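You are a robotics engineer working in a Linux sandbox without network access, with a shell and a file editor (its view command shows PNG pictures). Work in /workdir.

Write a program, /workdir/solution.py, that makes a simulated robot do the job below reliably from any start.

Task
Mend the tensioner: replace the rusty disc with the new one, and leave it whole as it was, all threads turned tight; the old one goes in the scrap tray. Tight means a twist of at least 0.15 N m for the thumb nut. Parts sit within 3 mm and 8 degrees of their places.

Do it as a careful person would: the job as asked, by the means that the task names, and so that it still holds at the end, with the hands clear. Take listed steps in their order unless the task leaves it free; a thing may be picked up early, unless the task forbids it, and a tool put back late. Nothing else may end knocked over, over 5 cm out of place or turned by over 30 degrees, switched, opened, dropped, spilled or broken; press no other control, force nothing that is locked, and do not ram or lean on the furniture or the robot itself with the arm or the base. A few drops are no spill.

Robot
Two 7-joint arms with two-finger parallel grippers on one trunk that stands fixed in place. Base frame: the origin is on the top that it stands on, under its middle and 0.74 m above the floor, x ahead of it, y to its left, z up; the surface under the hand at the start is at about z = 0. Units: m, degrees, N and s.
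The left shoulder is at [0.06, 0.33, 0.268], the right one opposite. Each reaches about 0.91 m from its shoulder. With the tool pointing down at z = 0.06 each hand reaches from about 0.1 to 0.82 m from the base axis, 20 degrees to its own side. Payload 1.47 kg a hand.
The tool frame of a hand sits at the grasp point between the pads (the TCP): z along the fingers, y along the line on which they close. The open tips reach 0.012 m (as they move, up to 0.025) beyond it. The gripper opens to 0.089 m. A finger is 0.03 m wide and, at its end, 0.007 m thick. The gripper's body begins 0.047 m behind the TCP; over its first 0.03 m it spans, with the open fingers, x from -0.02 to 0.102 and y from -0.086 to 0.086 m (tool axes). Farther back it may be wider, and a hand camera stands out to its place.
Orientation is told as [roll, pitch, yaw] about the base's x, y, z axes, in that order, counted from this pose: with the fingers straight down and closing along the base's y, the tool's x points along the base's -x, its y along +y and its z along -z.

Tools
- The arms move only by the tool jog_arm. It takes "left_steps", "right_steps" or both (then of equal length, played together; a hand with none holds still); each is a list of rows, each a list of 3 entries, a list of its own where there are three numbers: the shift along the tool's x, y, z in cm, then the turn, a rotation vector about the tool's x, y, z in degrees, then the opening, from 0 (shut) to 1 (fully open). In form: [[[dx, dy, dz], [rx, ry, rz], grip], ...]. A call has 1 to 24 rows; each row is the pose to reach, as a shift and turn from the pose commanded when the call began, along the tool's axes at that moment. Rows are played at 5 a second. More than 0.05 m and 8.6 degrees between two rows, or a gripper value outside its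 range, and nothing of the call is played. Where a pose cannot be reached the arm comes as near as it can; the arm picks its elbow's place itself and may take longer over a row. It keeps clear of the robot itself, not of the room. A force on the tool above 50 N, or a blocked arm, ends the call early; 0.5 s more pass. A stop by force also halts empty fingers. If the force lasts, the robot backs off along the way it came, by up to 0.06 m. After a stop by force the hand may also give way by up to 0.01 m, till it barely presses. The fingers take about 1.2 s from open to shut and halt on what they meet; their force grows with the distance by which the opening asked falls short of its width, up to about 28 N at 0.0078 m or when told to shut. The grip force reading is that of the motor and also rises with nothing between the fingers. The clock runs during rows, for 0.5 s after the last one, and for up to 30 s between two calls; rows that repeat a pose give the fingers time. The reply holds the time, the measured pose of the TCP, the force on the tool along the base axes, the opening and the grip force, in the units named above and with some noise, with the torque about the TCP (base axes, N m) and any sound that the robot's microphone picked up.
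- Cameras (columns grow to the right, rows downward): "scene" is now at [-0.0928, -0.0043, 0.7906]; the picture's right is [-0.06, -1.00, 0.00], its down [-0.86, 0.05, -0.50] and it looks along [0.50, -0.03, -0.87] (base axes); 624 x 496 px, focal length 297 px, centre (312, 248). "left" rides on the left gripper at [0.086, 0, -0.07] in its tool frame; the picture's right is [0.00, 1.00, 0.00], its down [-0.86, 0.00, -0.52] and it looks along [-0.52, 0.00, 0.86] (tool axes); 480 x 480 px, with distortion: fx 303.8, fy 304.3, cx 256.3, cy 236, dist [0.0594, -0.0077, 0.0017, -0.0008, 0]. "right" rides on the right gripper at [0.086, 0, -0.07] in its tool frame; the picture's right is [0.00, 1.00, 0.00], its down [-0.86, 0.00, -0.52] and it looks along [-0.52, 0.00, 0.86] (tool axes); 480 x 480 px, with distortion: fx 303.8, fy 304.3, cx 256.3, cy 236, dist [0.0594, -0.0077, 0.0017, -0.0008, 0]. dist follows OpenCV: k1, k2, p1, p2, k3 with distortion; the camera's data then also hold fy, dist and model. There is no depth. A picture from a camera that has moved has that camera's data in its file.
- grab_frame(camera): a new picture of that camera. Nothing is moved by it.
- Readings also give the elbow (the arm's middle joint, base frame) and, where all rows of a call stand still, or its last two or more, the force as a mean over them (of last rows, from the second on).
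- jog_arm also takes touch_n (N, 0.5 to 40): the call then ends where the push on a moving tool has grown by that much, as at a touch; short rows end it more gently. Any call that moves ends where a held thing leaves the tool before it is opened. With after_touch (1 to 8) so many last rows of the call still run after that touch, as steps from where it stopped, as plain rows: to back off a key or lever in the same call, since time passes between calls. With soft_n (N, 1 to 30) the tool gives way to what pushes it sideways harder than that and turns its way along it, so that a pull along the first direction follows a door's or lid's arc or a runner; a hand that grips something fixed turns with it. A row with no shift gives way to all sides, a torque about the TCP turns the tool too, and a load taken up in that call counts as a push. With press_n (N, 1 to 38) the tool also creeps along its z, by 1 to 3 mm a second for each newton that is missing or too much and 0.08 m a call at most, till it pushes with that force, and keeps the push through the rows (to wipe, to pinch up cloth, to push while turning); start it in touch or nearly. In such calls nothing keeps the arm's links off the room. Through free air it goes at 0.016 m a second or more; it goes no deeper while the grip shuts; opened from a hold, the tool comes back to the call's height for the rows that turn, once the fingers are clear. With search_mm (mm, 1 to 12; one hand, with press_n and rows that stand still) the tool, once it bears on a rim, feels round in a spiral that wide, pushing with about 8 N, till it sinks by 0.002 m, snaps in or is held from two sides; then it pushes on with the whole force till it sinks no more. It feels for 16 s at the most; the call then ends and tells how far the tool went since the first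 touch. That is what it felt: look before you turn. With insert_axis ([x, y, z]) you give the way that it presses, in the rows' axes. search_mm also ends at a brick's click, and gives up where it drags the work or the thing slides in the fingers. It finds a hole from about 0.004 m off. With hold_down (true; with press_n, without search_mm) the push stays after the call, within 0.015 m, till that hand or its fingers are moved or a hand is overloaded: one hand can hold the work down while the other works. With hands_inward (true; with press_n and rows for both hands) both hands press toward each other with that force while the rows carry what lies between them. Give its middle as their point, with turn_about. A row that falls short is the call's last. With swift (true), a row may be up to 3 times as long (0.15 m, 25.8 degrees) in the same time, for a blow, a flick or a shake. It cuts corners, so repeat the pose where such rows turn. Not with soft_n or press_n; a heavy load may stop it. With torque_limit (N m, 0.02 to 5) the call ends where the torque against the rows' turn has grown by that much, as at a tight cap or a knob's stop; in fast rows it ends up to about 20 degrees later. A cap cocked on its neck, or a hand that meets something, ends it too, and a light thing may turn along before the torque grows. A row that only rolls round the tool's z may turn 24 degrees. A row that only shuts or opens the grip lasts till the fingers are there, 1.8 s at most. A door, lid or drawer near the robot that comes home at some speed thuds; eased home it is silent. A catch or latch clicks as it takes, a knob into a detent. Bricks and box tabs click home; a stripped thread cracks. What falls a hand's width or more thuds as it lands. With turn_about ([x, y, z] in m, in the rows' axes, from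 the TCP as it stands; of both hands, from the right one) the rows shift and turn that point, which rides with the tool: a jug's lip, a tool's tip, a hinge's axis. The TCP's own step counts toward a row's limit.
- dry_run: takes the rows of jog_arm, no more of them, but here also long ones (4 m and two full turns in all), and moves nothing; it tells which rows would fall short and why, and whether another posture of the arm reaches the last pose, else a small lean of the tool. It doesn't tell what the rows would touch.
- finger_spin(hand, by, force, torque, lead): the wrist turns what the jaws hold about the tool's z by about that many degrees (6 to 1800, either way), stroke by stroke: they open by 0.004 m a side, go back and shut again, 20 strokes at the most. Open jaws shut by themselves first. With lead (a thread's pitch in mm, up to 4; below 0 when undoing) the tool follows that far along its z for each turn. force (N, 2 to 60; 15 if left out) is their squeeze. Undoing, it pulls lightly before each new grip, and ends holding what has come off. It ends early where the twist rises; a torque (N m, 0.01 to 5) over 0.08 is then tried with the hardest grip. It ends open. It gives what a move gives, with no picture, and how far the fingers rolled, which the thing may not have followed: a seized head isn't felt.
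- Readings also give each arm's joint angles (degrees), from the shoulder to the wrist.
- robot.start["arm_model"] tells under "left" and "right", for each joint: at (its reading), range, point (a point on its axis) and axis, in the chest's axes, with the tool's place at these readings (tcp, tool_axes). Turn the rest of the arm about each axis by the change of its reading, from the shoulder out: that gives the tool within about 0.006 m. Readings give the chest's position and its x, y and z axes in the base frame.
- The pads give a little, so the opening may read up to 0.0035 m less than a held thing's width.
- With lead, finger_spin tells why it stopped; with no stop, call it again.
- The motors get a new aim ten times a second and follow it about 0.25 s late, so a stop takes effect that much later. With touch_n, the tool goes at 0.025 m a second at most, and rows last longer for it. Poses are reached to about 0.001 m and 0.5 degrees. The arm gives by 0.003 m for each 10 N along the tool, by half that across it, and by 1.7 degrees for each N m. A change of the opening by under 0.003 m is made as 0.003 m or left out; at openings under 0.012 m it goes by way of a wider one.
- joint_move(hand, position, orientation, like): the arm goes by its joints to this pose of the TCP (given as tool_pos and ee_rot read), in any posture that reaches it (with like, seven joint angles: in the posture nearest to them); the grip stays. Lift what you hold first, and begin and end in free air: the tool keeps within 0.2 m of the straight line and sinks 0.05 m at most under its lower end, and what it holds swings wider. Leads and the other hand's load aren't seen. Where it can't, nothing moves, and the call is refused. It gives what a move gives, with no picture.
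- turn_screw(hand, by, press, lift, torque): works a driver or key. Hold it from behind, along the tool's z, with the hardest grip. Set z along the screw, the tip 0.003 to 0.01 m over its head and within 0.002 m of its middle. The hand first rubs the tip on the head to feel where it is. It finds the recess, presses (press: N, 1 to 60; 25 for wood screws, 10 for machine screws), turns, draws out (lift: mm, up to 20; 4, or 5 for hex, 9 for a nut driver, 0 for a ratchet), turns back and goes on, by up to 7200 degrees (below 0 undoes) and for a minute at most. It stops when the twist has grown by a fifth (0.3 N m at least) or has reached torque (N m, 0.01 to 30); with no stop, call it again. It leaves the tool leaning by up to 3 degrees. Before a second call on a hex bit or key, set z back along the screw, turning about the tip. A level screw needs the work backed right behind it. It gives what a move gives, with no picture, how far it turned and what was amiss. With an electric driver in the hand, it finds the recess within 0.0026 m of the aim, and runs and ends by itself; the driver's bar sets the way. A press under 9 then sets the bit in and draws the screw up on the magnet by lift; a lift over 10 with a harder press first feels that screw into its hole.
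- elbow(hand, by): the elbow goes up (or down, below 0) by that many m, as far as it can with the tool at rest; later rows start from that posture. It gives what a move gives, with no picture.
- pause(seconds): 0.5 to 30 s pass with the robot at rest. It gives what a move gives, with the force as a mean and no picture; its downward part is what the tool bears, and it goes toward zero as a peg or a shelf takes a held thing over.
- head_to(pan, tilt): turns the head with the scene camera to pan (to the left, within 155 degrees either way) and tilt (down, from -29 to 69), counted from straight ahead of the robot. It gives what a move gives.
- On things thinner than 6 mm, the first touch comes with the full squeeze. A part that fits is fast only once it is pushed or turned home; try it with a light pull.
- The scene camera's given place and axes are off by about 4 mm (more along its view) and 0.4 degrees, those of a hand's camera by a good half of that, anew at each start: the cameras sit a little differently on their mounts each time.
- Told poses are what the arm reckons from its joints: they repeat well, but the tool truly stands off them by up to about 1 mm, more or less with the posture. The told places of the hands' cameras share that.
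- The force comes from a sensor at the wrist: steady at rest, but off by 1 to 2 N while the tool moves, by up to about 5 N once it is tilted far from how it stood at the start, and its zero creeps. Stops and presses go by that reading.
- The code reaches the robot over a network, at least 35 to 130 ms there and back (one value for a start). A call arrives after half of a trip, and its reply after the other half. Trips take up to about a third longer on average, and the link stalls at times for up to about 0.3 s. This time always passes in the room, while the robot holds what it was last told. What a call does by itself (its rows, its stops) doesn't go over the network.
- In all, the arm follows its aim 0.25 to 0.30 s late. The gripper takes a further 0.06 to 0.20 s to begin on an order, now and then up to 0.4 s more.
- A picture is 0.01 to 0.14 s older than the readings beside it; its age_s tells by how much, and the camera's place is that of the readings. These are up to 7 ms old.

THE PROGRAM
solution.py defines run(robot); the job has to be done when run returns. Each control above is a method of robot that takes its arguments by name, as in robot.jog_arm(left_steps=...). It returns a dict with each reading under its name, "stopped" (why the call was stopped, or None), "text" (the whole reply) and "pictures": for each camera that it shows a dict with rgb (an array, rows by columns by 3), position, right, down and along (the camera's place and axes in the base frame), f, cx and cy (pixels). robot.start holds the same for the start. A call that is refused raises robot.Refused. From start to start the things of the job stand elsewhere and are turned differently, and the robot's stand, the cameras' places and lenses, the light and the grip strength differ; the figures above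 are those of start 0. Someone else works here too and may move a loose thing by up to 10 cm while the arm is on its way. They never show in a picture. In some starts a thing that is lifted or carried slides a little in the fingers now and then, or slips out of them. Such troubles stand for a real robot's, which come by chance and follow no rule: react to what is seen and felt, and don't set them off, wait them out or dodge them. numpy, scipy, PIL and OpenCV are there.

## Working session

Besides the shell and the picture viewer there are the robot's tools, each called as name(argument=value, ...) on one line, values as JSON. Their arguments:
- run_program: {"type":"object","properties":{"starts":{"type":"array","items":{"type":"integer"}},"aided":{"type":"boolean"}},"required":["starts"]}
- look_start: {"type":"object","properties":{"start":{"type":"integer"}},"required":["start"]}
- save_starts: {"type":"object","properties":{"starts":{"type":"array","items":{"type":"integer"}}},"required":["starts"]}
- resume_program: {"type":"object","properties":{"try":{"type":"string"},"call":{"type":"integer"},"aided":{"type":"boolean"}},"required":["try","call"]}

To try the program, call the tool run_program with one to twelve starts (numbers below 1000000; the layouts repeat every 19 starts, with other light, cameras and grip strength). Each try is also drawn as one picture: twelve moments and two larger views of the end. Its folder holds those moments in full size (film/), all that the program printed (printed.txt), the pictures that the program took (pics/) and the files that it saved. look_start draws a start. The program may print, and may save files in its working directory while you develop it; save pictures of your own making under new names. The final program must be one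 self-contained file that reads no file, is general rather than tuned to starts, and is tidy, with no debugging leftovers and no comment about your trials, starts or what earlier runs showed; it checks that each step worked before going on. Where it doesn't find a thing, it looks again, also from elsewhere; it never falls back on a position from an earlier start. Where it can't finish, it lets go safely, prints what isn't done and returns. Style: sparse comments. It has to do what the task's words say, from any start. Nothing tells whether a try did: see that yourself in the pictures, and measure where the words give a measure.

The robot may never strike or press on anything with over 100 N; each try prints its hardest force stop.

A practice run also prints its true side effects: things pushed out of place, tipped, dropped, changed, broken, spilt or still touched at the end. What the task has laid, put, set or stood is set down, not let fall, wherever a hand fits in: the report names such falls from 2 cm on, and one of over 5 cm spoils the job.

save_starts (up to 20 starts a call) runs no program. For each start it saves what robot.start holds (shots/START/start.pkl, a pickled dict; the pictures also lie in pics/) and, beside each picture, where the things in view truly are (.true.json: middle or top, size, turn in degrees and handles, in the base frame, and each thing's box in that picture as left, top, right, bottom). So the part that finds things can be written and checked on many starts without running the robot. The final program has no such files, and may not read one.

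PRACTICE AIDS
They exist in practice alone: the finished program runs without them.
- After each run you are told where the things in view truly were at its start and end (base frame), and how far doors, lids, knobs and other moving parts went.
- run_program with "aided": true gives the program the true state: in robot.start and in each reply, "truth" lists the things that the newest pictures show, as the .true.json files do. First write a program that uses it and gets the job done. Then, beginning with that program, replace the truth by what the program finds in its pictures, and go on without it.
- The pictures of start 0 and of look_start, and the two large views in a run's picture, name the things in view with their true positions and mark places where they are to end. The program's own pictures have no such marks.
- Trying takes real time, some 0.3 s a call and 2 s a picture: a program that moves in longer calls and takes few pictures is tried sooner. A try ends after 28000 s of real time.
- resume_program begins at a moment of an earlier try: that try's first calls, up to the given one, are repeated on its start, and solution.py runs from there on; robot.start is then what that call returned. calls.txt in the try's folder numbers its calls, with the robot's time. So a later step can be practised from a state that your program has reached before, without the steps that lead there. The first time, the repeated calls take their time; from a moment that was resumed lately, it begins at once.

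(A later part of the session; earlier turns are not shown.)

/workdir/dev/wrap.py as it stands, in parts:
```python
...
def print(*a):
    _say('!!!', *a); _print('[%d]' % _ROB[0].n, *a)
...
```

```bash
cd /workdir && cat src/a_vision.py src/b_models.py
```

```text
from collections import namedtuple

import numpy as np
import cv2
from scipy.ndimage import gaussian_filter
from scipy.optimize import least_squares
from scipy.spatial.transform import Rotation as Rot

MM = 0.001
UP = np.array([0.0, 0.0, 1.0])


def unit(v):
    return v / np.maximum(np.linalg.norm(v, axis=-1, keepdims=True), 1e-12)


def at(xy, z):
    return np.array([xy[0], xy[1], z], float)


def turned(yaw):
    return Rot.from_euler('z', yaw, degrees=True).as_matrix()


def sample(image, uv):
    """Bilinear samples at pixel places of any leading shape; zero outside."""
    flat = uv.reshape(-1, 2).astype(np.float32)
    n = len(flat)
    flat = np.concatenate([flat, np.zeros((-n % 256, 2), np.float32)]).reshape(-1, 256, 2)
    out = cv2.remap(image, flat, None, cv2.INTER_LINEAR)
    return out.reshape((-1,) + image.shape[2:])[:n].reshape(uv.shape[:-1] + image.shape[2:])


class Shot:
    """A picture with its camera, corrected by the measured error of the mount."""

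    def __init__(self, pic, mount, white=1.0, gap=0.0888):
        self.pic, self.gap = pic, gap
        self.rgb = (pic['rgb'] / white).astype(np.float32)
        self.level = np.median(self.rgb[:270]) + 4
        self.tone = np.sqrt(self.rgb + 4) * 16
        self.tensors = {}
        self.mount(mount)

    def mount(self, error):
        axes = np.array([self.pic['right'], self.pic['down'], self.pic['along']], float)
        self.eye = np.array(self.pic['position'], float) + error[:3] @ axes
        self.axes = Rot.from_rotvec(error[3:]).as_matrix() @ axes

    def project(self, points):
        p = self.pic
        c = (points - self.eye) @ self.axes.T
        depth = np.maximum(c[..., 2], 1e-3)
        x, y = np.clip(c[..., 0] / depth, -1.5, 1.5), np.clip(c[..., 1] / depth, -1.5, 1.5)
        k1, k2, p1, p2, k3 = p.get('dist', np.zeros(5))
        r = x * x + y * y
        g = 1 + r * (k1 + r * (k2 + r * k3))
        u = x * g + 2 * p1 * x * y + p2 * (r + 2 * x * x)
        v = y * g + 2 * p2 * x * y + p1 * (r + 2 * y * y)
        return np.stack([p['f'] * u + p['cx'], p.get('fy', p['f']) * v + p['cy']], -1)

    def sees(self, points):
        """Whether points lie in the picture and clear of the fingers."""
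        u, v = np.moveaxis(self.project(points), -1, 0)
        rows, cols = self.rgb.shape[:2]
        clear = (v < self.pic['cy'] + 40) | (np.abs(u - self.pic['cx']) < 1200 * self.gap - 10)
        return (u > 3) & (u < cols - 4) & (v > 3) & (v < rows - 4) & clear

    def colour(self, points):
        """Log of red over green, log of blue over green, and brightness against the table."""
        r, g, b = np.moveaxis(sample(self.rgb, self.project(points)) + 4, -1, 0)
        return np.log(r / g), np.log(b / g), (r + g + b) / 3 / self.level

    def trace(self, points, tangents):
        uv = self.project(points)
        t = unit(self.project(points + 1e-4 * tangents) - uv)
        return uv, np.stack([t[..., 1], -t[..., 0]], -1)

    def tensor(self, blur, stripes):
        """Edge direction as a doubled angle, near unit length wherever an edge is clear."""
        if (blur, stripes) not in self.tensors:
            image = cv2.GaussianBlur(self.tone, (0, 0), 0.8)
            if stripes:
                image = 2 * (image - cv2.GaussianBlur(image, (0, 0), 2.0))
            gx, gy = (cv2.Sobel(image, cv2.CV_32F, *d, scale=1 / 8) for d in ((1, 0), (0, 1)))
            t = np.dstack([(gx * gx - gy * gy).sum(2), (2 * gx * gy).sum(2), (gx * gx + gy * gy).sum(2)])
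            t = cv2.GaussianBlur(t, (0, 0), blur)
            self.tensors[blur, stripes] = t[..., :2] / (t[..., 2:] + 4 * np.median(t[..., 2]) + 12)
        return self.tensors[blur, stripes]

    def support(self, points, tangents, blur=0.6, stripes=False):
        """How well each outline point lies on an edge that runs its way: -1 to 1."""
        uv, n = self.trace(points, tangents)
        t = sample(self.tensor(blur, stripes), uv)
        return t[..., 0] * (n[..., 0] ** 2 - n[..., 1] ** 2) + t[..., 1] * 2 * n[..., 0] * n[..., 1]

    def snap(self, points, tangents, span):
        """The edge next to each outline point: place, normal and weight."""
        uv, n = self.trace(points, tangents)
        s = np.arange(-span - 1, span + 1.01, 0.25)
        side = np.stack([-n[:, 1], n[:, 0]], -1)
        line = uv[:, None] + s[None, :, None] * n[:, None]
        profile = sum(sample(self.rgb, line + k * side[:, None]) for k in (-1, 0, 1)) / 3
        profile = cv2.GaussianBlur(profile, (0, 0), sigmaX=2, sigmaY=0.01)
        slope = np.linalg.norm(profile[:, 2:] - profile[:, :-2], axis=2) * 2
        s = s[1:-1]
        peak = np.zeros_like(slope)
        peak[:, 1:-1] = slope[:, 1:-1] * (slope[:, 1:-1] >= np.maximum(slope[:, :-2], slope[:, 2:]))
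        peak *= np.abs(s) <= span
        k = np.clip(np.argmax(np.sqrt(peak) * np.exp(-0.5 * (s / span) ** 2), 1), 1, len(s) - 2)
        i = np.arange(len(k))
        a, b, c = slope[i, k - 1], slope[i, k], slope[i, k + 1]
        shift = s[k] + 0.125 * np.clip((a - c) / np.minimum(a - 2 * b + c, -1e-6), -1, 1)
        inside = (uv > 6).all(1) & (uv < np.array(self.rgb.shape[1::-1]) - 6).all(1)
        return uv + shift[:, None] * n, n, inside * peak[i, k] ** 2 / (peak[i, k] ** 2 + 80)


def arcs(spec, foot, axis, eye):
    """Points and tangents on circles round an axis.

    Each row of spec is radius and height in mm, and the range of angles on both sides of the
    direction towards the eye.
    """
    r, h, phi = [], [], []
    for radius, height, start, end in spec:
        n = (end - start) // (8 if radius > 6 else 15)
        a = np.radians(start + (np.arange(n) + 0.5) * (end - start) / n)
        phi += [a, -a]
        r += [np.full(2 * n, radius * MM)]
        h += [np.full(2 * n, height * MM)]
    r, h, phi = (np.concatenate(v)[:, None] for v in (r, h, phi))
    foot, axis = np.asarray(foot, float)[..., None, :], np.asarray(axis, float)[..., None, :]
    side = unit(np.cross(axis, eye - foot))
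    near = np.cross(side, axis)
    points = foot + h * axis + r * (np.cos(phi) * near + np.sin(phi) * side)
    return points, np.cos(phi) * side - np.sin(phi) * near


def fit(outlines, guess, spread, spans=(2.5, 1.5, 1.2)):
    """Fit parameters so that outlines(parameters), a list of (shot, points, tangents), lie on edges."""
    guess, spread = np.array(guess, float), np.array(spread, float)
    x, eye = np.zeros(len(guess)), np.eye(len(guess))

    def pixels(x):
        return np.concatenate([shot.project(p) for shot, p, _ in outlines(guess + x * spread)])

    for span in spans:
        edges = [shot.snap(p, t, span) for shot, p, t in outlines(guess + x * spread)]
        uv, n, weight = (np.concatenate(v) for v in zip(*edges))
        now = pixels(x)
        off = ((now - uv) * n).sum(1)
        slopes = np.stack([((pixels(x + 0.01 * e) - now) * n).sum(1) * 100 for e in eye], 1)
        step = np.zeros(len(x))
        for scale in (span, span / 2, 0.5, 0.4, 0.4, 0.4):
            w = weight / (0.16 + (0.4 * (off + slopes @ step) / scale) ** 2)
            step = -np.linalg.solve(slopes.T @ (slopes * w[:, None]) + eye, slopes.T @ (w * off) + x)
        x += step
    return guess + x * spread


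def grid(centre, half, step, z):
    d = np.arange(-half, half + step / 2, step)
    x, y = np.meshgrid(centre[0] + d, centre[1] + d)
    return np.stack([x.ravel(), y.ravel(), np.full(x.size, z)], -1)
def green(r, b, light):
    return (r < -0.11) & (r > -0.7) & (b < -0.06) & (light < 1.3)


def blue(r, b, light):
    return (b > 0.35) & (r < -0.1)


def red(r, b, light):
    return (r > 0.55) & (b > -0.3)


def rust(r, b, light):
    return (r > 0.3) & (b < -0.2)


def brass(r, b, light):
    return (r - b > 0.65) & (r > -0.05)


def black(r, b, light):
    return (light < 0.42) & (np.abs(r) < 0.5) & (np.abs(r - b) < 0.65) & ~green(r, b, light)


def steel(r, b, light):
    return (np.abs(r) < 0.2) & (b < 0.2) & (b > -0.4) & (light > 0.35)


def wire(r, b, light):
    return (np.abs(r) < 0.4) & (b > -0.3) & (b < 0.55)


def pointing(tilt, azimuth):
    return turned(azimuth) @ Rot.from_euler('y', tilt, degrees=True).apply(UP)


def tilt_of(axis):
    return np.degrees(np.arccos(np.clip(axis[2], -1, 1)))


class Part:
    """A round part, in mm: seat is its foot's height on the post, tips the fingertips' over its foot.

    patch is where its colour shows; above and held are its outlines when upright, as in arcs().
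    top and bottom are the lines that show from either side, dome the height of a rounded underside.
    """

    def __init__(self, name, radius, height, seat, tips, paint, patch, above, held=None, top=(), bottom=None, dome=0):
        self.name, self.paint, self.patch = name, paint, patch
        self.radius, self.height, self.seat, self.tips = radius * MM, height * MM, seat * MM, tips * MM
        self.above, self.held = above, held or above
        self.top, self.bottom, self.dome = list(top), list(bottom or top), dome
        self.even = not (bottom or dome)

    def score(self, shot, foot, axis=UP, spec=None, blur=0.6):
        edges = shot.support(*arcs(spec or self.above, foot, axis, shot.eye), blur).mean(-1)
        paint = self.paint(*shot.colour(arcs(self.patch, foot, axis, shot.eye)[0])).mean(-1)
        return edges - np.maximum(0.7 - paint, 0)

    def locate(self, shot, near, half, axis=UP, spec=None):
        """Its foot, at near's height and within half of it, and how well it matches there."""
        foot = np.array(near, float)
        for half, step, blur in ((half, 1.2 * MM, 1.2), (1.5 * MM, 0.3 * MM, 0.6)):
            feet = grid(foot, half, step, foot[2])
            foot = feet[np.argmax(self.score(shot, feet, axis, spec, blur))]
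        xy = fit(lambda x: [(shot, *arcs(spec or self.above, at(x, foot[2]), axis, shot.eye))],
                 foot[:2], [MM, MM], (1.5, 1.2))
        return at(xy, foot[2]), float(self.score(shot, foot, axis, spec))

    def depth(self, axis):
        """How far its lowest point lies under its middle."""
        return self.height / 2 * abs(axis[2]) + self.radius * np.hypot(*axis[:2])

    def contour(self, shot, middle, axis, view):
        """Outline points, their tangents and points within; view is the cosine between axis and eye."""
        r, h = self.radius / MM - 0.2, self.height / MM
        low, high, lines, axis = (self.dome, h, self.top, axis) if view > 0 else (0, h - self.dome, self.bottom, -axis)
        foot = middle - axis * self.height / 2
        lines = [line for line in lines if abs(view) > 0.35 or line[1] < h]
        inset = 1.2 if self is SPRING else 0.25
        rims, along = arcs([(r, high - inset, 88, 180), (r, low + inset, 0, 88)] + lines, foot, axis, shot.eye)
        within = arcs([(0.75 * r, h, 0, 180), (r, (low + high) / 2, 0, 50)], foot, axis, shot.eye)[0]
        if self is SPRING:
            return rims, along, within
        levels = np.linspace(low, high, int((high - low) * np.sqrt(1 - view ** 2) / 1.8) + 3)[1:-1]
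        flanks = arcs([(r, z, 80, 96) for z in levels], foot, axis, shot.eye)[0]
        return np.concatenate([rims, flanks], -2), np.concatenate([along, flanks * 0 + axis], -2), within

    def match(self, shots, middle, axis, blur=0.6):
        """How well it fits the pictures, of which the worst may be blocked."""
        scores = []
        for shot in shots:
            view = axis @ unit(shot.eye - middle.reshape(-1, 3).mean(0))
            points, tangents, within = self.contour(shot, middle, axis, view)
            paint = self.paint(*shot.colour(within)).mean(-1)
            edges = shot.support(points, tangents, blur, self is SPRING)
            edges = np.tanh(2 * edges) if self is SPRING else edges
            scores.append(edges.mean(-1) - np.maximum(0.6 - paint, 0))
        return np.average(np.sort(scores, 0), 0, [0.3] + [1] * (len(shots) - 1))

    def refine(self, shots, middle, axis):
        """Fit its middle and axis, which is taken as upright or level where it nearly is."""
        views = [axis @ unit(shot.eye - middle) for shot in shots]
        sway = (0.15, 0.15)
        for _ in range(2):
            side = unit(np.cross(UP, axis + (1e-6, 0, 0)))
            ways = np.array([np.cross(side, axis), side])
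            x = fit(lambda x: [(shot, *self.contour(shot, x[:3], unit(axis + x[3:] @ ways), view)[:2])
                               for shot, view in zip(shots, views)], [*middle, 0, 0], [2 * MM] * 3 + list(sway),
                    (3, 2, 1.5, 1.2))
            middle, axis = x[:3], unit(axis + x[3:] @ ways)
            rest = round(tilt_of(axis) / 90) * 90
            if abs(tilt_of(axis) - rest) > (12 if rest == 90 else 8):
                return self.match(shots, middle, axis) - 0.03, middle, axis
            axis = pointing(rest, np.degrees(np.arctan2(axis[1], axis[0])))
            sway = (1e-6, 0.1 if rest == 90 else 1e-6)
        return self.match(shots, middle, axis), middle, axis

    def pose(self, shots, near, floor):
        """The match, middle and axis of the part, lying in any way near a place."""
        found = []
        for tilt, count in ((0, 1), (22, 6), (45, 12), (68, 16), (90, 36), (112, 16), (135, 12), (158, 6), (180, 1)):
            for azimuth in np.arange(count) * 360 / count:
                axis = pointing(tilt, azimuth)
                if self.even and (tilt > 90 or tilt == 90 and azimuth >= 180):
                    continue
                middles = np.vstack([grid(near, 0.021, 2 * MM, self.depth(axis) + z) for z in (0, 6 * MM, 12 * MM)])
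                middles[:, 2] += floor(middles)
                scores = self.match(shots, middles, axis, 1.5) + 0.08 * (tilt % 90 == 0)
                found.append((scores.max(), middles[np.argmax(scores)], axis))
        found.sort(key=lambda f: -f[0])
        if self is SPRING:
            _, middle, axis = found[0]
            middles = grid(middle, 1.8 * MM, 0.6 * MM, middle[2])
            axes = [turned(yaw) @ axis for yaw in (0, -8, -4, 4, 8)]
            scores = np.array([self.match(shots, middles, a, 1.5) for a in axes])
            i, j = np.unravel_index(np.argmax(scores), scores.shape)
            return scores.max(), middles[j], axes[i]
        match, middle, axis = max((self.refine(shots, middle, sign * axis) for _, middle, axis in found[:6]
                                   for sign in ((1,) if self.even else (1, -1))), key=lambda f: f[0])
        if self is RING:
            axis = axis if digits(shots, middle, axis) > digits(shots, middle, -axis) else -axis
        elif self.dome and abs(axis[2]) > 0.7:
            axis = axis * np.sign(axis[2])
            axis = -axis if self is NEW and bulges(shots, middle, axis, floor(middle)) else axis
        return match, middle, axis


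def digits(shots, middle, axis):
    """The share of white print on the ring's face that axis points out of."""
    shares = []
    for shot in shots:
        if axis @ unit(shot.eye - middle) > 0.25:
            light = shot.colour(arcs([(r, 4.5, 0, 180) for r in (12, 13, 14)], middle, axis, shot.eye)[0])[2]
            shares.append((light > 1.5 * np.median(light) + 0.1).mean())
    return np.median(shares) if shares else 0.06


def dial(shot, foot):
    """The ring's print, unrolled by whole degrees."""
    a, r = np.meshgrid(np.radians(np.arange(360)), np.arange(11.5, 16.1, 0.4) * MM)
    light = shot.colour(foot + np.stack([r * np.cos(a), r * np.sin(a), 0 * r + RING.height], -1))[2]
    return light - gaussian_filter(light, (2, 4), mode=('nearest', 'wrap'))


def dial_turn(shot, foot, wanted):
    """The turn that brings the ring's numbers back to where they were."""
    spectra = [np.fft.rfft(dial(shot, place)).conj() for place in grid(foot, 0.6 * MM, 0.2 * MM, foot[2])]
    return int(np.argmax(np.fft.irfft((spectra * np.fft.rfft(wanted)).sum(1)).max(0)))


def bulges(shots, middle, axis, floor):
    """Whether a disc shows its domed side, where the hole stands proud of the rim."""
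    _, _, rim, hole = fit(lambda x: [(shot, *arcs([(16, x[2], 110, 180), (3.3, x[3], 0, 180)],
                                                  at(x, middle[2]), axis, shot.eye)) for shot in shots],
                          [*middle[:2], 2, 2.5], [2 * MM, 2 * MM, 2, 2], (3, 2, 1.5, 1.2))
    return hole - rim + max(5 - rim - (middle[2] - floor) / MM, 0) > 1.3


DISC_FACE, DISC_HOLE = [(10, 5, 0, 150)], [(3.3, 5, 0, 180)]
LOWER = Part('lower disc', 16, 5, 45, 0, steel, [(10, 4, 0, 150)], [(16, 3, 85, 165), (16, 0.4, 0, 85)])
OLD = Part('rusty disc', 16, 5, 50, 0, rust, DISC_FACE, [(16, 5, 70, 180), (16, 2.3, 0, 70)] + DISC_HOLE,
           top=DISC_HOLE, dome=2)
NEW = Part('new disc', 16, 5, 50, -4, steel, DISC_FACE, [(16, 5, 0, 180)] + DISC_HOLE, top=DISC_HOLE, dome=2)
CUP = Part('spring cup', 12.5, 9, 55, 1.3, brass, [(12.5, 4.5, 0, 70)],
           above=[(12.4, 0.3, 0, 85), (12.4, 8.8, 80, 125), (10.3, 9, 0, 90)],
           held=[(12.4, 0.3, 0, 65), (10.3, 9, 0, 80), (12.4, 8.8, 0, 120)],
           top=[(10.3, 9, 0, 120)], bottom=[(3.3, 9, 0, 180)])
SPRING = Part('spring', 8.5, 20, 58, 8, wire, [(8.5, 12, 0, 60), (8.5, 16, 0, 60)],
              above=[(8.3, 19.3, 70, 180), (6.2, 19.5, 0, 180), (8.3, 1, 0, 50)],
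              top=[(8.3, z, 0, 72) for z in (4.5, 8, 11.5, 15, 18.5)])
RING = Part('number ring', 17.5, 9, 78, 1.2, black, [(17.5, 4.5, 0, 70)],
            above=[(17.2, 8.8, 85, 180), (17.3, 0.4, 0, 85)],
            held=[(17.2, 8.8, 125, 180), (17.3, 0.4, 0, 60)])
NUT = Part('thumb nut', 12, 12, 87, 2.2, steel, [(7.5, 12, 0, 180)],
           above=[(11.6, 12, 0, 180), (3.25, 12, 0, 180), (12, 0.7, 0, 80)],
           held=[(11.6, 12, 0, 60), (11.6, 12, 120, 180), (3.25, 12, 0, 180), (12, 0.7, 0, 55)],
           top=[(11.6, 12, 0, 88), (3.25, 12, 0, 180)])
MENDED = [NEW, CUP, SPRING, RING, NUT]
POST_TOP = 96 * MM
PITCH = 1 * MM


def find_post(shot, near, half):
    """The post's place from the fixed lower disc's near edge, which stands out against the block."""
    xy, edge = np.array(near[:2], float), [(16, 45.3, 0, 80)]
    for half, step in ((half, MM), (1.2 * MM, 0.3 * MM)):
        feet = grid(xy, half, step, 0)
        outer, inner = (green(*shot.colour(arcs([(r, 45.3, 0, 80)], feet, UP, shot.eye)[0])).mean(-1)
                        for r in (17.5, 15.0))
        score = (shot.support(*arcs(edge, feet, UP, shot.eye)).mean(-1) + outer - inner) / 2
        xy = feet[np.argmax(score), :2]
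    return fit(lambda x: [(shot, *arcs(edge, at(x, 0), UP, shot.eye))], xy, [MM, MM], (1.2, 1.0)), score.max()


def spring_in_cup(shot, foot):
    coils = arcs([(8.3, 15, 0, 60), (8.3, 19, 0, 60)], foot, UP, shot.eye)[0]
    return brass(*shot.colour(coils)).mean() < 0.2


def bare_table(shot, points):
    smooth = np.log(cv2.GaussianBlur(shot.rgb, (0, 0), 1.3) + 10)
    slope = np.sqrt(sum(cv2.Sobel(smooth, cv2.CV_32F, *d, scale=1 / 8) ** 2 for d in ((1, 0), (0, 1))).mean(2))
    uv = shot.project(points)
    r, g, b = np.moveaxis(sample(smooth, uv), -1, 0)
    light = np.exp(g) / (shot.level + 6)
    return (sample(slope, uv) < 0.035) & (np.abs(r - g) < 0.1) & (np.abs(b - g) < 0.1) & (light > 0.5)


class Slab:
    """A coloured box on the table; sizes in mm."""

    def __init__(self, name, length, width, height, paint):
        self.name, self.paint = name, paint
        self.half, self.height = np.array([length, width]) * MM / 2, height * MM
        self.xy, self.yaw = None, 0.0

    def outside(self, points):
        """Distance from its edge, negative within."""
        local = (np.asarray(points)[..., :2] - self.xy) @ turned(self.yaw)[:2, :2]
        return (np.abs(local) - self.half).max(-1)

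    def candidates(self, shot, near, half, count=1):
        """The best matches of its top face as (score, xy, yaw)."""
        step, reach = 2 * MM, 40
        points = grid(near, half + reach * step, step, self.height * 0.8)
        n = int(round(np.sqrt(len(points))))
        mask = (self.paint(*shot.colour(points)) & shot.sees(points)).reshape(n, n).astype(np.float32)
        offsets = grid((0, 0), reach * step, step, 0)
        best, yaws = np.zeros((n, n), np.float32), np.zeros((n, n))
        for yaw in range(0, 180, 4):
            out = (np.abs(offsets @ turned(yaw))[:, :2] - self.half).max(1).reshape(2 * reach + 1, -1)
            inside, border = (out < 0) & (out > -0.012), (out > 0.002) & (out < 0.014)
            score = cv2.filter2D(mask, -1, inside / inside.sum() - border / border.sum())
            yaws[score > best] = yaw
            best = np.maximum(best, score)
        found, best = [], best.ravel()
        for _ in range(count):
            i = np.argmax(best)
            found.append((float(best[i]), points[i, :2], yaws.flat[i]))
            best[np.linalg.norm(points - points[i], axis=1) < 0.05] = 0
        return found

    def place(self, xy, yaw):
        self.xy, self.yaw = np.array(xy[:2], float), self.yaw + (yaw - self.yaw + 90) % 180 - 90
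```

```bash
cd /workdir && cat dev/build.sh dev/wrap.py dev/x_slip.py dev/tr.sh dev/sub.py dev/pic.py dev/ends.py dev/last.sh; ls; ls runs 2>/dev/null | tail
```

```text
#!/bin/bash
# usage: build.sh [final|dev] [experiment file]
cd /workdir
python3 - "$@" <<'P'
import sys,glob
parts=[open(f).read().rstrip('\n')+'\n' for f in sorted(glob.glob('src/[a-z]_*.py'))]
s='\n\n'.join(parts)
if len(sys.argv)<2 or sys.argv[1]!='final':
    if len(sys.argv)>2: s+='\n\n'+open(sys.argv[2]).read()
    s+=open('dev/wrap.py').read()
compile(s,'solution.py','exec')
open('solution.py','w').write(s); print(len(s.split('\n')),'lines')
P


import inspect as _inspect, pickle as _pickle, traceback as _tb, os as _os
_run = run
_LOG, _OUT = [], []
def _f(v):
    if isinstance(v, (tuple, list)): return '(' + ', '.join(_f(a) for a in v) + ')'
    if isinstance(v, np.ndarray): return str(np.round(v * (1000 if np.abs(v).max() < 0.9 else 1), 1))
    if isinstance(v, (float, np.floating)): return '%.4g' % v
    if isinstance(v, (Part, Slab)): return v.name
    if isinstance(v, (Shot, dict)): return '.'
    return str(v)
def _say(*a): _OUT.append(' '.join(str(x) for x in a))
def _spy(owner, name, args=True):
    f = getattr(owner, name, None) if not isinstance(owner, dict) else owner.get(name)
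    if f is None: return
    def g(*a, **k):
        r = f(*a, **k)
        _say('      =', name, _f([x for x in a if isinstance(x, (Part, Slab))]), _f(r))
        return r
    if isinstance(owner, dict): owner[name] = g
    else: setattr(owner, name, g)
class _Robot:
    def __init__(s, r): s._r, s.start, s.Refused, s.n, s.last, s.T = r, r.start, r.Refused, 0, r.start, {}
    def __getattr__(s, name):
        def call(**k):
            where = [f.function for f in _inspect.stack(0)[1:] if f.function not in ('g', '_nsend', '_nclose', '_run_code', '_run_module_as_main', 'move', 'send', 'play', 'follow', 'run', 'work', 'step', '<module>')][:3]
            arm = _JOB[0].arm if _JOB else None
            r = getattr(s._r, name)(**k); s.n += 1
            if s.n > 750: raise SystemExit('too long')
            if name == 'dry_run':
                _say('%3d dry' % s.n, 'SHORT' if 'would fall short' in r['text'] else 'ok', r['text'][:150].replace('\n', ' '))
            elif name == 'grab_frame':
                t = r.get('truth'); t = t.get('things') if isinstance(t, dict) else t
                j = _JOB[0]; ch = []
                for x in t or []:
                    if 'centre' not in x: continue
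                    o = s.T.get(x['name']); s.T[x['name']] = x
                    if o and (np.abs(np.subtract(o['centre'], x['centre'])).max() > 0.0011 or abs(o['tilt'] - x['tilt']) > 1):
                        ch.append('%s %s y%d t%d' % (x['name'], np.round(np.array(x['centre']) * 1000).astype(int), x['yaw'], x['tilt']))
                _LOG.append(dict(n=s.n, where=where, cam=k['camera'], truth=t, read={a: b for a, b in s.last.items() if a not in ('pictures', 'truth', 'arm_model')},
                                 mount=j.mount.copy(), white=j.white, post=None if j.post is None else j.post.copy(), held=j.held and j.held.name, grasp=j.grasp.copy(),
                                 stack=[p.name for p in j.table.stack]))
                _say('%3d PIC' % s.n, '<'.join(where[1:]), '; '.join(ch))
            else:
                s.last = r; h = 'right' if 'right_steps' in k or k.get('hand') == 'right' else 'left'
                extra = [l for l in r['text'].split('\n') if not l.startswith(('stops so far', 'left_', 'right_', 'clock', 'chest', 'head pan', 'left joints', 'right joints'))]
                _say('%3d %5.1f' % (s.n, r['clock']), '<'.join(where), _f(np.array(r[h + '_tool_pos'])), r[h + '_ee_rot'], 'F', r[h + '_force'], 'T', r[h + '_torque'][2], 'g', r[h + '_finger_gap'],
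                     'q3 %d q7 %d' % (r[h + '_joint angles'][2], r[h + '_joint angles'][6]), ' | '.join(e.replace('the force on the tool changed by as much as was asked', 'touch').replace('the commanded pose is now the measured one','=meas').replace("the commanded pose now lies on the row's line, as far along as the tool got",'=line').replace(' (left hand)','').replace('it sank and bears again, or is held from two sides','sank').replace('the left tool went since the first touch','went') for e in extra))
            return r
        return call
_JOB = []
_init = Job.__init__
def _newinit(self, robot):
    _init(self, robot); _JOB.append(self)
Job.__init__ = _newinit
_print = print
def print(*a):
    _say('!!!', *a); _print('[%d]' % _ROB[0].n, *a)
_tinit = Trouble.__init__
def _newt(self, *a):
    _tinit(self, *a); print('T:', type(self).__name__, *a)
Trouble.__init__ = _newt
_ROB = []
_send = Arm.send
def _nsend(self, rows, pos, rot, **o):
    r = _send(self, rows, pos, rot, **o)
    if not r and not o.get('press_n'): _OUT[-1] += ' e' + _f(self.measured()[0] - self.pos)
    return r
Arm.send = _nsend
for _n in ('on_post', 'in_hand', 'turning_place', 'twist'): _spy(Job, _n)
_spy(Part, 'pose'); _spy(Table, 'suspects'); _spy(globals(), 'dial_turn'); _spy(globals(), 'spring_in_cup')
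_close = Job.close_on
def _nclose(s, p, t, w):
    _say('      = close_on', p.name, _f(t), 'yaw %d lean %d w %d' % (s.arm.yaw, s.arm.lean, w * 1000)); return _close(s, p, t, w)
Job.close_on = _nclose
_spy(Part, 'locate'); _spy(globals(), 'find_post')
def run(robot):
    _ROB.append(_Robot(robot))
    try:
        (globals().get('experiment') or _run)(_ROB[0])
    except BaseException:
        _print(_tb.format_exc()[-900:])
    j = _JOB[0]
    _say('mount', j.mount * 1000, 'wall', j.table.wall)
    _print('END', _ROB[0].last['clock'], [p.name for p in j.table.stack[1:]] == [p.name for p in MENDED], 'tight', j.tight, 'scrapped', j.scrapped)
    open('trace.txt', 'w').write('\n'.join(_OUT) + '\n'); _pickle.dump(_LOG, open('log.pkl', 'wb'))
_P_DROP, _P_TILT, _ONLY, _MAX = 0.7, 0.0, None, 3
def experiment(robot):
    rng = np.random.default_rng(int(abs(robot.start['left_tool_pos'][0]) * 1e4) + int(robot.start['pictures']['left']['rgb'].sum()) % 9973)
    follow, decided, count = Arm.follow, {}, [0]
    def nfollow(arm, way):
        job = _JOB[0]; names = [f.function for f in _inspect.stack(0)]
        if job.held and names[1] == 'travel' and 'rehandle' not in names and 'regroup' not in names and np.linalg.norm(way[-1][0][:2] - arm.pos[:2]) > 0.04:
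            key = (job.held, 'put_on' in names)
            if key not in decided and count[0] < _MAX and (_ONLY is None or job.held.name in _ONLY):
                decided[key] = True
                if rng.random() < _P_DROP:
                    count[0] += 1
                    arm.play(way[:rng.integers(1, len(way))])
                    tilt = rng.random() < _P_TILT
                    if tilt:
                        yaw = arm.bearing(arm.pos) + rng.uniform(70, 110)
                        arm.move(at(arm.pos, max(arm.pos[2], 0.145 if np.linalg.norm(arm.pos[:2] - job.post) < 0.12 else 0.1)))
                        arm.move(arm.pos, yaw); arm.move(arm.pos, yaw, rng.uniform(25, 60))
                    print('DROP', job.held.name, 'tilted' * tilt, _f(arm.pos - at(job.post, 0)))
                    w, g = arm.width, arm.gap
                    arm.fingers(w + 0.006); arm.fingers(g); arm.width = w
                    arm.play([(arm.pos, arm.rot)])
        return follow(arm, way)
    Arm.follow = nfollow
    _run(robot)
#!/bin/bash
f=/workdir/runs/$1_start$2/trace.txt
if [ -n "$3" ]; then awk -v a=$3 -v b=$4 '$1+0>0{n=$1+0} n>=a&&n<=b' $f | cut -c1-200; else awk '$1+0>0{n=$1+0} /DROP|!!! T/&&!/slipped/||/= pose|= turning|= dial/||(/= close_on/&&!/lean -?0 /){print n, $0} /PIC/&&/ t([1-9][0-9])/{sub(/PIC [a-z_<]* /,""); print}' $f | sed 's/  */ /g; s/!!! //; s/ = / /' | cut -c1-130; fi
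def sub(path, *pairs):
    s=open('/workdir/'+path).read()
    for a,b in pairs:
        assert s.count(a)==1,(path,a,s.count(a))
        s=s.replace(a,b)
    open('/workdir/'+path,'w').write(s)
from h import *
# usage: pic.py RUN START n1 n2 ... [crop half]
g=load_src('a_vision','b_models'); globals().update(g)
def shots_of(run,s):
    L=log(s,run); files=sorted(glob.glob(f'/workdir/runs/{run}_start{s}/pics/*_left.png'))
    files=files[len(files)-len(L):]; out={}
    import json
    for e,f in zip(L,files):
        out[e['n']]=(e,f)
    def get(n):
        e,f=out[n]; p=json.load(open(f[:-4]+'.json')); p['rgb']=cv2.imread(f)[:,:,::-1].copy()
        return Shot(p,e['mount'],e['white'] if e['white'] is not None else 1.0,e['read']['left_finger_gap']),e
    return get,sorted(out)
if __name__=='__main__':
    get,ns=shots_of(sys.argv[1],sys.argv[2])
    items=[]
    for n in sys.argv[3:]:
        n=min(ns,key=lambda k:abs(k-int(n))); sh,e=get(n); items.append((str(n),sh.pic['rgb']))
    mont(items,'/workdir/v/a.png',cols=min(4,len(items)),scale=0.8,rot=False)
import sys,glob,pickle,numpy as np
for d in sorted(sum([glob.glob(f'/workdir/runs/{r}_start*') for r in sys.argv[1:]],[]),key=lambda s:(s.split('/')[-1][:3],int(s.split('start')[1]))):
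    L=pickle.load(open(d+'/log.pkl','rb'))
    first,last={}, {}
    for e in L:
        for x in e['truth'] or []:
            if 'centre' in x: first.setdefault(x['name'],x); last[x['name']]=x
    if not first: continue
    out=[]
    for n in first:
        if any(k in n for k in('block','ring','tensioner','holder','tray')):
            a,b=first[n],last[n]
            out.append('%s d%s y%+.0f'%(n[-6:],np.round((np.array(b['centre'])-a['centre'])*1000,1),(b['yaw']-a['yaw']+180)%360-180))
    print(d.split('/')[-1],'; '.join(out))
#!/bin/bash
ls -d /workdir/runs/* | tail -${1:-1}
__pycache__
dev
pics
runs
shots
solution.py
src
start0
v
016_start1
016_start2
017_start3
017_start4
017_start5
017_start6
018_start3
018_start4
018_start5
018_start6
```

```bash
cd /workdir && ls runs | awk -F_ '{print $1}' | uniq -c | tr '\n' ' '; echo; python3 dev/ends.py 008 009 010 011 012 013 014 015 016 017 018 2>&1 | cut -c1-170 | tail -60
```

```text
      1 002       1 003       1 004       2 005       8 006       2 007       1 008       8 009      12 010       6 011       1 012       1 013       8 014       2 015       3 016       4 017       4 018 
Traceback (most recent call last):
  File "/workdir/dev/ends.py", line 3, in <module>
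    L=pickle.load(open(d+'/log.pkl','rb'))
                  ~~~~^^^^^^^^^^^^^^^^^^^
FileNotFoundError: [Errno 2] No such file or directory: '/workdir/runs/008_start9/log.pkl'
```

```bash
cd /workdir && python3 dev/ends.py 009 010 011 014 015 016 017 018 2>&1 | cut -c1-170 | tail -60; bash dev/tr.sh 018 5 | tail -20; tail -42 runs/018_start5/trace.txt | cut -c1-170
```

```text
009_start1  block d[3. 1. 0.] y+2; r ring d[3. 1. 0.] y+2; holder d[0. 0. 0.] y+0; p tray d[0. 0. 0.] y+0; eaflet d[0. 0. 0.] y+0; ng cup d[2. 1. 0.] y-1; spring d[2. 2. 
009_start5  block d[-2.  3.  0.] y+0; ng cup d[-2.  3.  0.] y+5; r ring d[-1.  2.  0.] y+2; eaflet d[0. 0. 0.] y+0; p tray d[0. 0. 0.] y+0; holder d[0. 0. 0.] y+0; spring
009_start6  block d[0. 1. 0.] y-1; r ring d[0. 0. 0.] y+0; eaflet d[0. 0. 0.] y+0; holder d[0. 0. 0.] y+0; p tray d[0. 0. 0.] y+0; ng cup d[0. 1. 0.] y+0; spring d[0. 0. 
009_start8  block d[ 0. -1.  0.] y+3; r ring d[ 0. -1.  0.] y-62; eaflet d[0. 0. 0.] y+0; holder d[0. 0. 0.] y+0; p tray d[0. 0. 0.] y+0; ng cup d[ 0. -1.  0.] y-11; spri
009_start10  block d[2. 1. 0.] y+0; r ring d[1. 0. 0.] y+0; eaflet d[0. 0. 0.] y+0; p tray d[0. 0. 0.] y+0; holder d[0. 0. 0.] y+0; ng cup d[2. 1. 0.] y+0; spring d[2. 0.
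009_start11  block d[1. 2. 0.] y-3; ng cup d[2. 2. 0.] y+1; r ring d[1. 2. 0.] y-2; eaflet d[0. 0. 0.] y+0; holder d[0. 0. 0.] y+0; p tray d[0. 0. 0.] y+0; spring d[0. 0.
009_start13  block d[2. 3. 0.] y-1; ng cup d[3. 3. 0.] y-2; r ring d[3. 3. 0.] y-2; holder d[0. 0. 0.] y+0; eaflet d[0. 0. 0.] y+0; p tray d[0. 0. 0.] y+0; spring d[2. 1.
009_start14  block d[0. 0. 0.] y+0; ng cup d[0. 0. 0.] y+0; spring d[0. 0. 0.] y+3; r ring d[0. 0. 0.] y+3; eaflet d[0. 0. 0.] y+0; p tray d[0. 0. 0.] y+0; holder d[0. 0.
010_start15  block d[ 2. -1.  0.] y-3; ng cup d[ 2. -1.  0.] y-9; r ring d[ 2. -1.  0.] y-4; p tray d[0. 0. 0.] y+0; holder d[0. 0. 0.] y+0; eaflet d[0. 0. 0.] y+0; sprin
010_start16  block d[0. 0. 0.] y+0; ng cup d[0. 0. 0.] y+0; r ring d[0. 0. 0.] y+0; eaflet d[0. 0. 0.] y+0; p tray d[0. 0. 0.] y+0; holder d[0. 0. 0.] y+0; spring d[0. 0.
010_start17  block d[0. 0. 0.] y+0; ng cup d[0. 1. 0.] y-1; r ring d[0. 0. 0.] y-4; p tray d[0. 0. 0.] y+0; holder d[0. 0. 0.] y+0; eaflet d[0. 0. 0.] y+0; spring d[0. 0.
010_start18  block d[1. 0. 0.] y+2; ng cup d[2. 0. 0.] y+1; r ring d[1. 0. 0.] y+0; p tray d[0. 0. 0.] y+0; holder d[0. 0. 0.] y+0; eaflet d[0. 0. 0.] y+0; spring d[0. 0.
010_start19  block d[1. 0. 0.] y+0; ng cup d[1. 0. 0.] y+0; r ring d[1. 0. 0.] y+0; holder d[0. 0. 0.] y+0; p tray d[0. 0. 0.] y+0; eaflet d[0. 0. 0.] y+0; spring d[ 1. -
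010_start20  block d[0. 0. 0.] y+0; r ring d[0. 1. 0.] y-1; holder d[0. 0. 0.] y+0; p tray d[0. 0. 0.] y+0; eaflet d[0. 0. 0.] y+0; ng cup d[0. 0. 0.] y-2; spring d[ 0. -
010_start21  block d[-1.  0.  0.] y+0; ng cup d[0. 0. 0.] y+5; r ring d[1. 1. 0.] y+0; p tray d[0. 0. 0.] y+0; holder d[0. 1. 0.] y+0; eaflet d[0. 0. 0.] y+0; spring d[ 0
010_start22  block d[0. 0. 0.] y+0; ng cup d[0. 0. 0.] y-1; r ring d[0. 0. 0.] y-1; eaflet d[0. 0. 0.] y+0; p tray d[0. 0. 0.] y+0; holder d[0. 0. 0.] y+0; spring d[0. 0.
010_start23  block d[0. 0. 0.] y+0; ng cup d[0. 0. 0.] y+1; r ring d[-1.  0.  0.] y+1; p tray d[0. 0. 0.] y+0; holder d[0. 0. 0.] y+0; eaflet d[0. 0. 0.] y+0; spring d[0.
010_start24  block d[0. 1. 0.] y+0; ng cup d[0. 0. 0.] y+1; r ring d[0. 1. 0.] y-1; eaflet d[0. 0. 0.] y+0; p tray d[0. 0. 0.] y+0; holder d[0. 0. 0.] y+0; spring d[0. 0.
010_start25  block d[0. 0. 0.] y+0; ng cup d[ 1. -1.  1.] y-1; r ring d[-1. -1.  1.] y-1; eaflet d[0. 0. 0.] y+0; holder d[0. 0. 0.] y+0; p tray d[0. 0. 0.] y+0; spring d
010_start26  block d[0. 0. 0.] y+0; ng cup d[0. 0. 0.] y+1; r ring d[1. 0. 0.] y+0; holder d[0. 0. 0.] y+0; p tray d[0. 0. 0.] y+0; eaflet d[0. 0. 0.] y+0; spring d[0. 0.
011_start30  block d[0. 0. 0.] y+0; ng cup d[ 77.  26. -54.] y+75; r ring d[ -49. -178.  -73.] y+53; eaflet d[0. 0. 0.] y+0; holder d[0. 0. 0.] y+0; p tray d[0. 0. 0.] y+
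011_start31  block d[0. 0. 0.] y+0; ng cup d[0. 0. 0.] y+0; r ring d[0. 0. 0.] y+0; eaflet d[0. 0. 0.] y+0; holder d[0. 0. 0.] y+0; p tray d[0. 0. 0.] y+0; spring d[0. 0.
011_start32  block d[0. 0. 0.] y+0; ng cup d[0. 0. 0.] y+0; r ring d[0. 0. 0.] y+0; holder d[0. 0. 0.] y+0; eaflet d[0. 0. 0.] y+0; p tray d[0. 0. 0.] y+0; spring d[0. 0.
011_start33  block d[0. 0. 0.] y+0; ng cup d[0. 0. 1.] y+0; spring d[0. 0. 0.] y+0; r ring d[0. 0. 1.] y+0; eaflet d[0. 0. 0.] y+0; p tray d[0. 0. 0.] y+0; holder d[0. 0.
011_start34  block d[0. 0. 0.] y+0; ng cup d[0. 0. 0.] y+0; r ring d[0. 0. 0.] y+0; p tray d[0. 0. 0.] y+0; holder d[0. 0. 0.] y+0; eaflet d[0. 0. 0.] y+0; spring d[0. 0.
011_start35  block d[0. 0. 0.] y+0; ng cup d[-41.  79. -47.] y+94; r ring d[ 87. 115. -64.] y-96; eaflet d[1. 1. 0.] y+0; p tray d[0. 0. 0.] y+0; holder d[-2. -2.  0.] y+
014_start40  block d[-1.  0.  0.] y-1; ng cup d[107. -41. -54.] y-129; r ring d[ 84.  70. -77.] y-26; p tray d[0. 0. 0.] y+0; holder d[0. 0. 0.] y+0; eaflet d[0. 0. 0.] y
014_start41  block d[0. 0. 0.] y+0; ng cup d[ 33.  85. -47.] y+116; r ring d[ 96. -49. -77.] y-5; eaflet d[0. 0. 0.] y+0; p tray d[0. 0. 0.] y+0; holder d[0. 0. 0.] y+0; 
014_start42  block d[0. 0. 0.] y+0; ng cup d[0. 0. 0.] y+0; r ring d[0. 0. 0.] y+0; p tray d[0. 0. 0.] y+0; holder d[0. 0. 0.] y+0; eaflet d[0. 0. 0.] y+0; spring d[0. 0.
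014_start43  block d[0. 1. 0.] y+0; ng cup d[0. 1. 1.] y+0; r ring d[0. 1. 1.] y+0; eaflet d[0. 0. 0.] y+0; p tray d[0. 0. 0.] y+0; holder d[0. 0. 0.] y+0; spring d[0. 0.
014_start44  block d[0. 0. 0.] y+0; ng cup d[ 75.  71. -54.] y+35; r ring d[-36.  93. -77.] y+7; eaflet d[0. 0. 0.] y+0; holder d[0. 0. 0.] y+0; p tray d[0. 0. 0.] y+0; s
014_start45  block d[0. 0. 0.] y+0; ng cup d[-58. -15. -54.] y+14; r ring d[119.  73. -64.] y+137; holder d[0. 0. 0.] y+0; p tray d[0. 0. 0.] y+0; eaflet d[0. 0. 0.] y+0;
014_start47  block d[0. 0. 0.] y+0; ng cup d[0. 0. 1.] y+0; r ring d[0. 0. 1.] y+0; eaflet d[0. 0. 0.] y+0; holder d[0. 0. 0.] y+0; p tray d[0. 0. 0.] y+0; spring d[0. 0.
014_start52  block d[0. 0. 0.] y+0; ng cup d[  74. -114.  -54.] y+20; r ring d[-39.  78. -73.] y+103; eaflet d[0. 0. 0.] y+0; p tray d[0. 0. 0.] y+0; holder d[0. 0. 0.] y
Traceback (most recent call last):
  File "/workdir/dev/ends.py", line 3, in <module>
    L=pickle.load(open(d+'/log.pkl','rb'))
                  ~~~~^^^^^^^^^^^^^^^^^^^
FileNotFoundError: [Errno 2] No such file or directory: '/workdir/runs/015_start60/log.pkl'
80 DROP number ring [-23.6 -8.3 129.2]
 89 number ring [249 49 5] y51 t180
98 pose (number ring) (0.096, [311.5 56. 54.5], [-862. -506.8 -0. ])
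120 pose (number ring) (0.6738, [248. 48.8 4.7], [-0. -0. -1.])
193 pose (number ring) (0.6417, [248. 48.9 4.7], [-0. -0. -1.])
199 close_on number ring [235.6 53.4 27.4] yaw 160 lean 55 w 35
205 turning_place (number ring) ([ 254. -226. 0.], [ 275. -218.7 31.6], 199.2)
221 number ring [ 254 -227 17] y109 t90
227 pose (number ring) (0.8375, [ 254.3 -227.6 17.1], [-0.9 -0.3 -0. ])
255 close_on number ring [ 247.8 -229.8 31.4] yaw 198 lean 10 w 35
262 turning_place (number ring) ([ 254. -226. 0.], [ 261.6 -227.5 27.9], 169.2)
282 pose (number ring) (0.7382, [ 252.2 -222.5 4.4], [0. 0. 1.])
286 dial_turn () 171
337 566.7 fingers<run_down<put_on [313.7  57.2 115.7] [0.1, -0.2, -7.2] F [-0.9, 0.0, 0.2] T -0.01 g 0.032 q3 15 q7 -142  e[-0.1  0.2 -0.1]
338 569.7 roll<turn_to<run_down [313.6  56.3 115.2] [-0.1, 0.2, -97.0] F [-0.8, 0.1, 0.4] T -0.01 g 0.032 q3 45 q7 121  e[-0.2 -0.7 -0.6]
339 570.7 nfollow<run_down<put_on [313.6  56.8 115.3] [-0.2, 0.3, -97.2] F [-0.8, 0.0, 0.5] T -0.01 g 0.032 q3 44 q7 121  e[-0.2 -0.2 -0.5]
340 572.0 fingers<grip<run_down [313.5  56.8 115.3] [-0.2, 0.2, -97.3] F [-1.0, 0.0, 0.6] T -0.03 g 0.0228 q3 44 q7 121  e[-0.3 -0.2 -0.5]
341 577.6 roll<run_down<put_on [313.5  57.2 114.5] [-0.2, 0.0, -7.1] F [-0.5, -0.2, 0.5] T -0.03 g 0.0223 q3 15 q7 -142  e[-0.3  0.2 -0.6]
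342 578.6 fingers<run_down<put_on [313.6  57.2 114.5] [-0.2, 0.0, -7.1] F [-0.7, 0.0, 0.3] T -0.01 g 0.032 q3 15 q7 -142  e[-0.2  0.2 -0.6]
343 581.6 roll<turn_to<run_down [313.4  57.  114.9] [0.0, -0.2, -96.9] F [-0.8, 0.3, 0.3] T -0.01 g 0.032 q3 44 q7 121  e[-0.4  0.  -0.2]
344 582.7 nfollow<run_down<put_on [313.6  57.1 115. ] [0.0, -0.2, -97.0] F [-0.8, 0.1, 0.1] T -0.01 g 0.032 q3 44 q7 121  e[-0.2  0.1 -0.1]
345 584.1 fingers<grip<run_down [313.3  57.1 115. ] [-0.1, -0.2, -97.0] F [-0.9, 0.3, 0.5] T -0.02 g 0.0223 q3 44 q7 121  e[-0.5  0.1 -0.1]
346 590.5 roll<run_down<put_on [313.4  57.2 114.2] [0.0, -0.1, -7.4] F [-0.9, 0.0, 0.6] T -0.02 g 0.0223 q3 15 q7 -142  e[-0.4  0.2 -0.2]
347 591.7 fingers<run_down<put_on [313.4  57.2 114.1] [0.0, -0.1, -7.3] F [-0.9, 0.1, 0.3] T -0.01 g 0.0315 q3 15 q7 -142  e[-0.4  0.2 -0.3]
348 594.9 roll<turn_to<run_down [313.2  57.  114.5] [-0.2, 0.0, -96.9] F [-1.1, -0.1, 0.3] T -0.01 g 0.032 q3 44 q7 121  e[-0.6  0.   0.1]
349 595.9 nfollow<run_down<put_on [313.1  57.  114.4] [-0.2, 0.0, -97.3] F [-0.9, -0.3, 0.2] T -0.01 g 0.032 q3 44 q7 121  e[-0.7  0.  -0.7]
350 597.1 fingers<grip<run_down [313.5  56.9 115.6] [-0.1, 0.0, -97.2] F [0.0, -0.3, 0.5] T -0.02 g 0.0223 q3 43 q7 121  e[-0.3 -0.1  0.5]
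351 602.4 roll<run_down<put_on [313.6  57.2 114.7] [-0.1, 0.0, -7.4] F [-1.7, 0.7, 3.6] T 0.01 g 0.0223 q3 15 q7 -143  e[-0.2  0.2  0.3]
352 603.6 fingers<run_down<put_on [313.5  57.4 113.7] [-0.1, 0.0, -7.3] F [-0.8, 0.2, 0.4] T -0.01 g 0.032 q3 15 q7 -142  e[-0.3  0.4 -0.7]
353 606.6 roll<turn_to<run_down [313.2  57.4 113.5] [0.0, -0.1, -97.2] F [-0.8, 0.0, 0.3] T -0.02 g 0.032 q3 43 q7 121  e[-0.6  0.4 -0.9]
354 607.6 nfollow<run_down<put_on [313.3  57.3 114.4] [0.0, -0.1, -97.2] F [-0.8, -0.1, 0.1] T -0.01 g 0.032 q3 43 q7 121  e[-0.5  0.3 -0.7]
355 608.9 fingers<grip<run_down [313.5  57.3 114.5] [0.1, -0.1, -97.2] F [0.1, -0.2, 0.2] T -0.01 g 0.0223 q3 43 q7 121  e[-0.3  0.3 -0.6]
356 614.1 roll<run_down<put_on [313.5  57.4 114. ] [0.0, -0.1, -7.1] F [-1.1, -0.3, 0.4] T 0.01 g 0.0223 q3 15 q7 -142  e[-0.3  0.4 -0.4]
357 615.1 fingers<run_down<put_on [313.5  57.4 113.9] [0.0, -0.1, -7.1] F [-1.0, 0.0, 0.3] T -0.01 g 0.0315 q3 15 q7 -142  e[-0.3  0.4 -0.5]
358 618.1 roll<turn_to<run_down [313.3  57.2 114.3] [-0.1, 0.0, -97.0] F [-0.9, 0.1, 0.7] T -0.01 g 0.032 q3 40 q7 122  e[-0.5  0.2 -0.1]
359 619.2 nfollow<run_down<put_on [313.5  57.3 115.1] [-0.1, 0.0, -97.2] F [-1.1, 0.1, 0.4] T -0.01 g 0.032 q3 40 q7 122  e[-0.3  0.3 -0. ]
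360 620.6 fingers<grip<run_down [313.5  57.3 115. ] [-0.1, 0.0, -97.2] F [-1.1, 0.1, 0.5] T -0.03 g 0.0223 q3 40 q7 122  e[-0.3  0.3 -0.1]
361 621.6 roll<run_down<put_on [313.5  57.3 115. ] [-0.1, 0.0, -105.0] F [-1.7, 0.4, 1.0] T -0.09 g 0.0223 q3 38 q7 114 stopped in row 3: the torque grew by the amount as
362 622.5 roll<twist<run_down [313.5  57.3 115. ] [-0.1, 0.0, -108.5] F [-1.8, 0.1, 1.0] T 0.13 g 0.0223 q3 38 q7 111  e[0. 0. 0.]
363 623.3 roll<twist<run_down [313.5  57.3 115. ] [-0.1, 0.0, -112.5] F [-0.8, 0.9, 1.1] T 0.2 g 0.0223 q3 38 q7 107  e[0. 0. 0.]
364 624.1 roll<twist<run_down [313.5  57.4 115. ] [-0.1, 0.0, -116.4] F [-0.9, -0.3, 0.2] T 0.26 g 0.0228 q3 37 q7 103  e[0.  0.1 0. ]
      = twist () 0.27
365 625.1 fingers<run_down<put_on [313.5  57.4 114.9] [-0.1, 0.0, -116.9] F [-1.1, -0.3, 0.2] T -0.01 g 0.032 q3 37 q7 103  e[ 0.   0.1 -0.1]
366 626.4 fingers<run_down<put_on [313.5  57.4 114.9] [-0.1, 0.0, -116.9] F [-1.0, 0.0, 0.3] T -0.01 g 0.04 q3 37 q7 103  e[ 0.   0.1 -0.1]
367 627.4 nfollow<run_down<put_on [313.3  56.9 135.3] [0.0, 0.0, -116.9] F [-1.0, -0.1, 0.2] T -0.01 g 0.04 q3 36 q7 101  e[-0.2 -0.4  0.3]
368 630.1 roll<turn_to<run_down [313.6  57.3 134.6] [-0.2, 0.1, 19.7] F [-0.9, 0.1, 0.5] T -0.01 g 0.04 q3 11 q7 -115  e[ 0.1  0.  -0.4]
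369 631.1 nfollow<travel<over_post [313.6  57.1 135. ] [-0.2, 0.0, 20.0] F [-1.0, 0.1, 0.5] T -0.01 g 0.04 q3 11 q7 -115  e[-0.2  0.1  0. ]
370 PIC over_post<on_post thumb nut [313  57  93] y177 t0
      = find_post () ([313.6  56.8], 0.9659)
      = on_post (thumb nut) (0.0866, .)
371 633.6 nfollow<travel<find_tray [247.7 -82.1 135. ] [0.0, 0.0, 20.0] F [-0.8, 0.2, 0.4] T -0.02 g 0.04 q3 22 q7 -92  e[-0.3 -0.1  0. ]
372 PIC find_tray<check_scrap 
      = locate (rusty disc) ([247.7 -83.3   4. ], 0.9233)
373 636.6 nfollow<travel<withdraw [340.   20.1 300.2] [0.0, -0.1, 0.0] F [-1.0, -0.1, 0.1] T -0.01 g 0.04 q3 10 q7 -134  e[0.  0.1 0.2]
mount [-0.29664308 -0.8321371   1.28552974  0.72781022 -0.47394187 -0.46629276] wall 0.44600000000000045
```

```bash
cd /workdir && cat > dev/moved.py <<'E'
import sys,glob,pickle,numpy as np,os
for d in sorted(glob.glob('/workdir/runs/0*_start*')):
    if len(sys.argv)>1 and d.split('/')[-1][:3] not in sys.argv[1:]: continue
    if not os.path.exists(d+'/log.pkl'): continue
    L=pickle.load(open(d+'/log.pkl','rb'))
    last={}; held={}
    for e in L:
        if e.get('held'): held[e['held']]=True
        for x in e['truth'] or []:
            if 'centre' not in x: continue
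            n=x['name']; o=last.get(n); last[n]=x
            if o and np.linalg.norm(np.subtract(o['centre'],x['centre'])[:2])>0.012 and abs(o['centre'][2]-x['centre'][2])<0.003 and x['centre'][2]<0.04 and e.get('held') is None:
                print(d.split('/')[-1],e['n'],n,np.round(np.subtract(x['centre'],o['centre'])*1000),e['where'][1:])
E
python3 dev/moved.py | tail -30; cat runs/015_start61/printed.txt | head; ls runs/015_start61
```

```text
trouble: it slipped from the fingers
calls.txt
film
film.png
pics
printed.txt
solution.pyTraceback (most recent call last):
  File "/workdir/dev/moved.py", line 13, in <module>
    print(d.split('/')[-1],e['n'],n,np.round(np.subtract(x['centre'],o['centre'])*1000),e['where'][1:])
                           ~^^^^^
KeyError: 'n'
```

```bash
cd /workdir && sed -i "s/e\['n'\]/e.get('n')/; s/e\['where'\]\[1:\]/e.get('where')/" dev/moved.py && python3 dev/moved.py | cut -c1-150 | tail -30
```

```text
006_start6 None number ring [  1. -80.   0.] None
006_start6 None number ring [  2. -14.   0.] None
010_start23 145 number ring [-25.  79.   0.] ['look', 'pick_up']
014_start40 110 tension spring [-33.  43.   0.] ['look', 'pick_up', 'experiment']
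016_start0 266 tension spring [-76.  -1.   1.] ['look', 'examine', 'seek']
016_start1 177 number ring [-78.  32.   0.] ['look', 'examine', '<genexpr>']
018_start4 190 spring cup [-22.   9.   0.] ['look', 'examine', 'seek']
018_start4 190 tension spring [ 53. -60.  -3.] ['look', 'examine', 'seek']
018_start4 300 tension spring [-42.  78.   0.] ['look', 'look_from', 'experiment']
```

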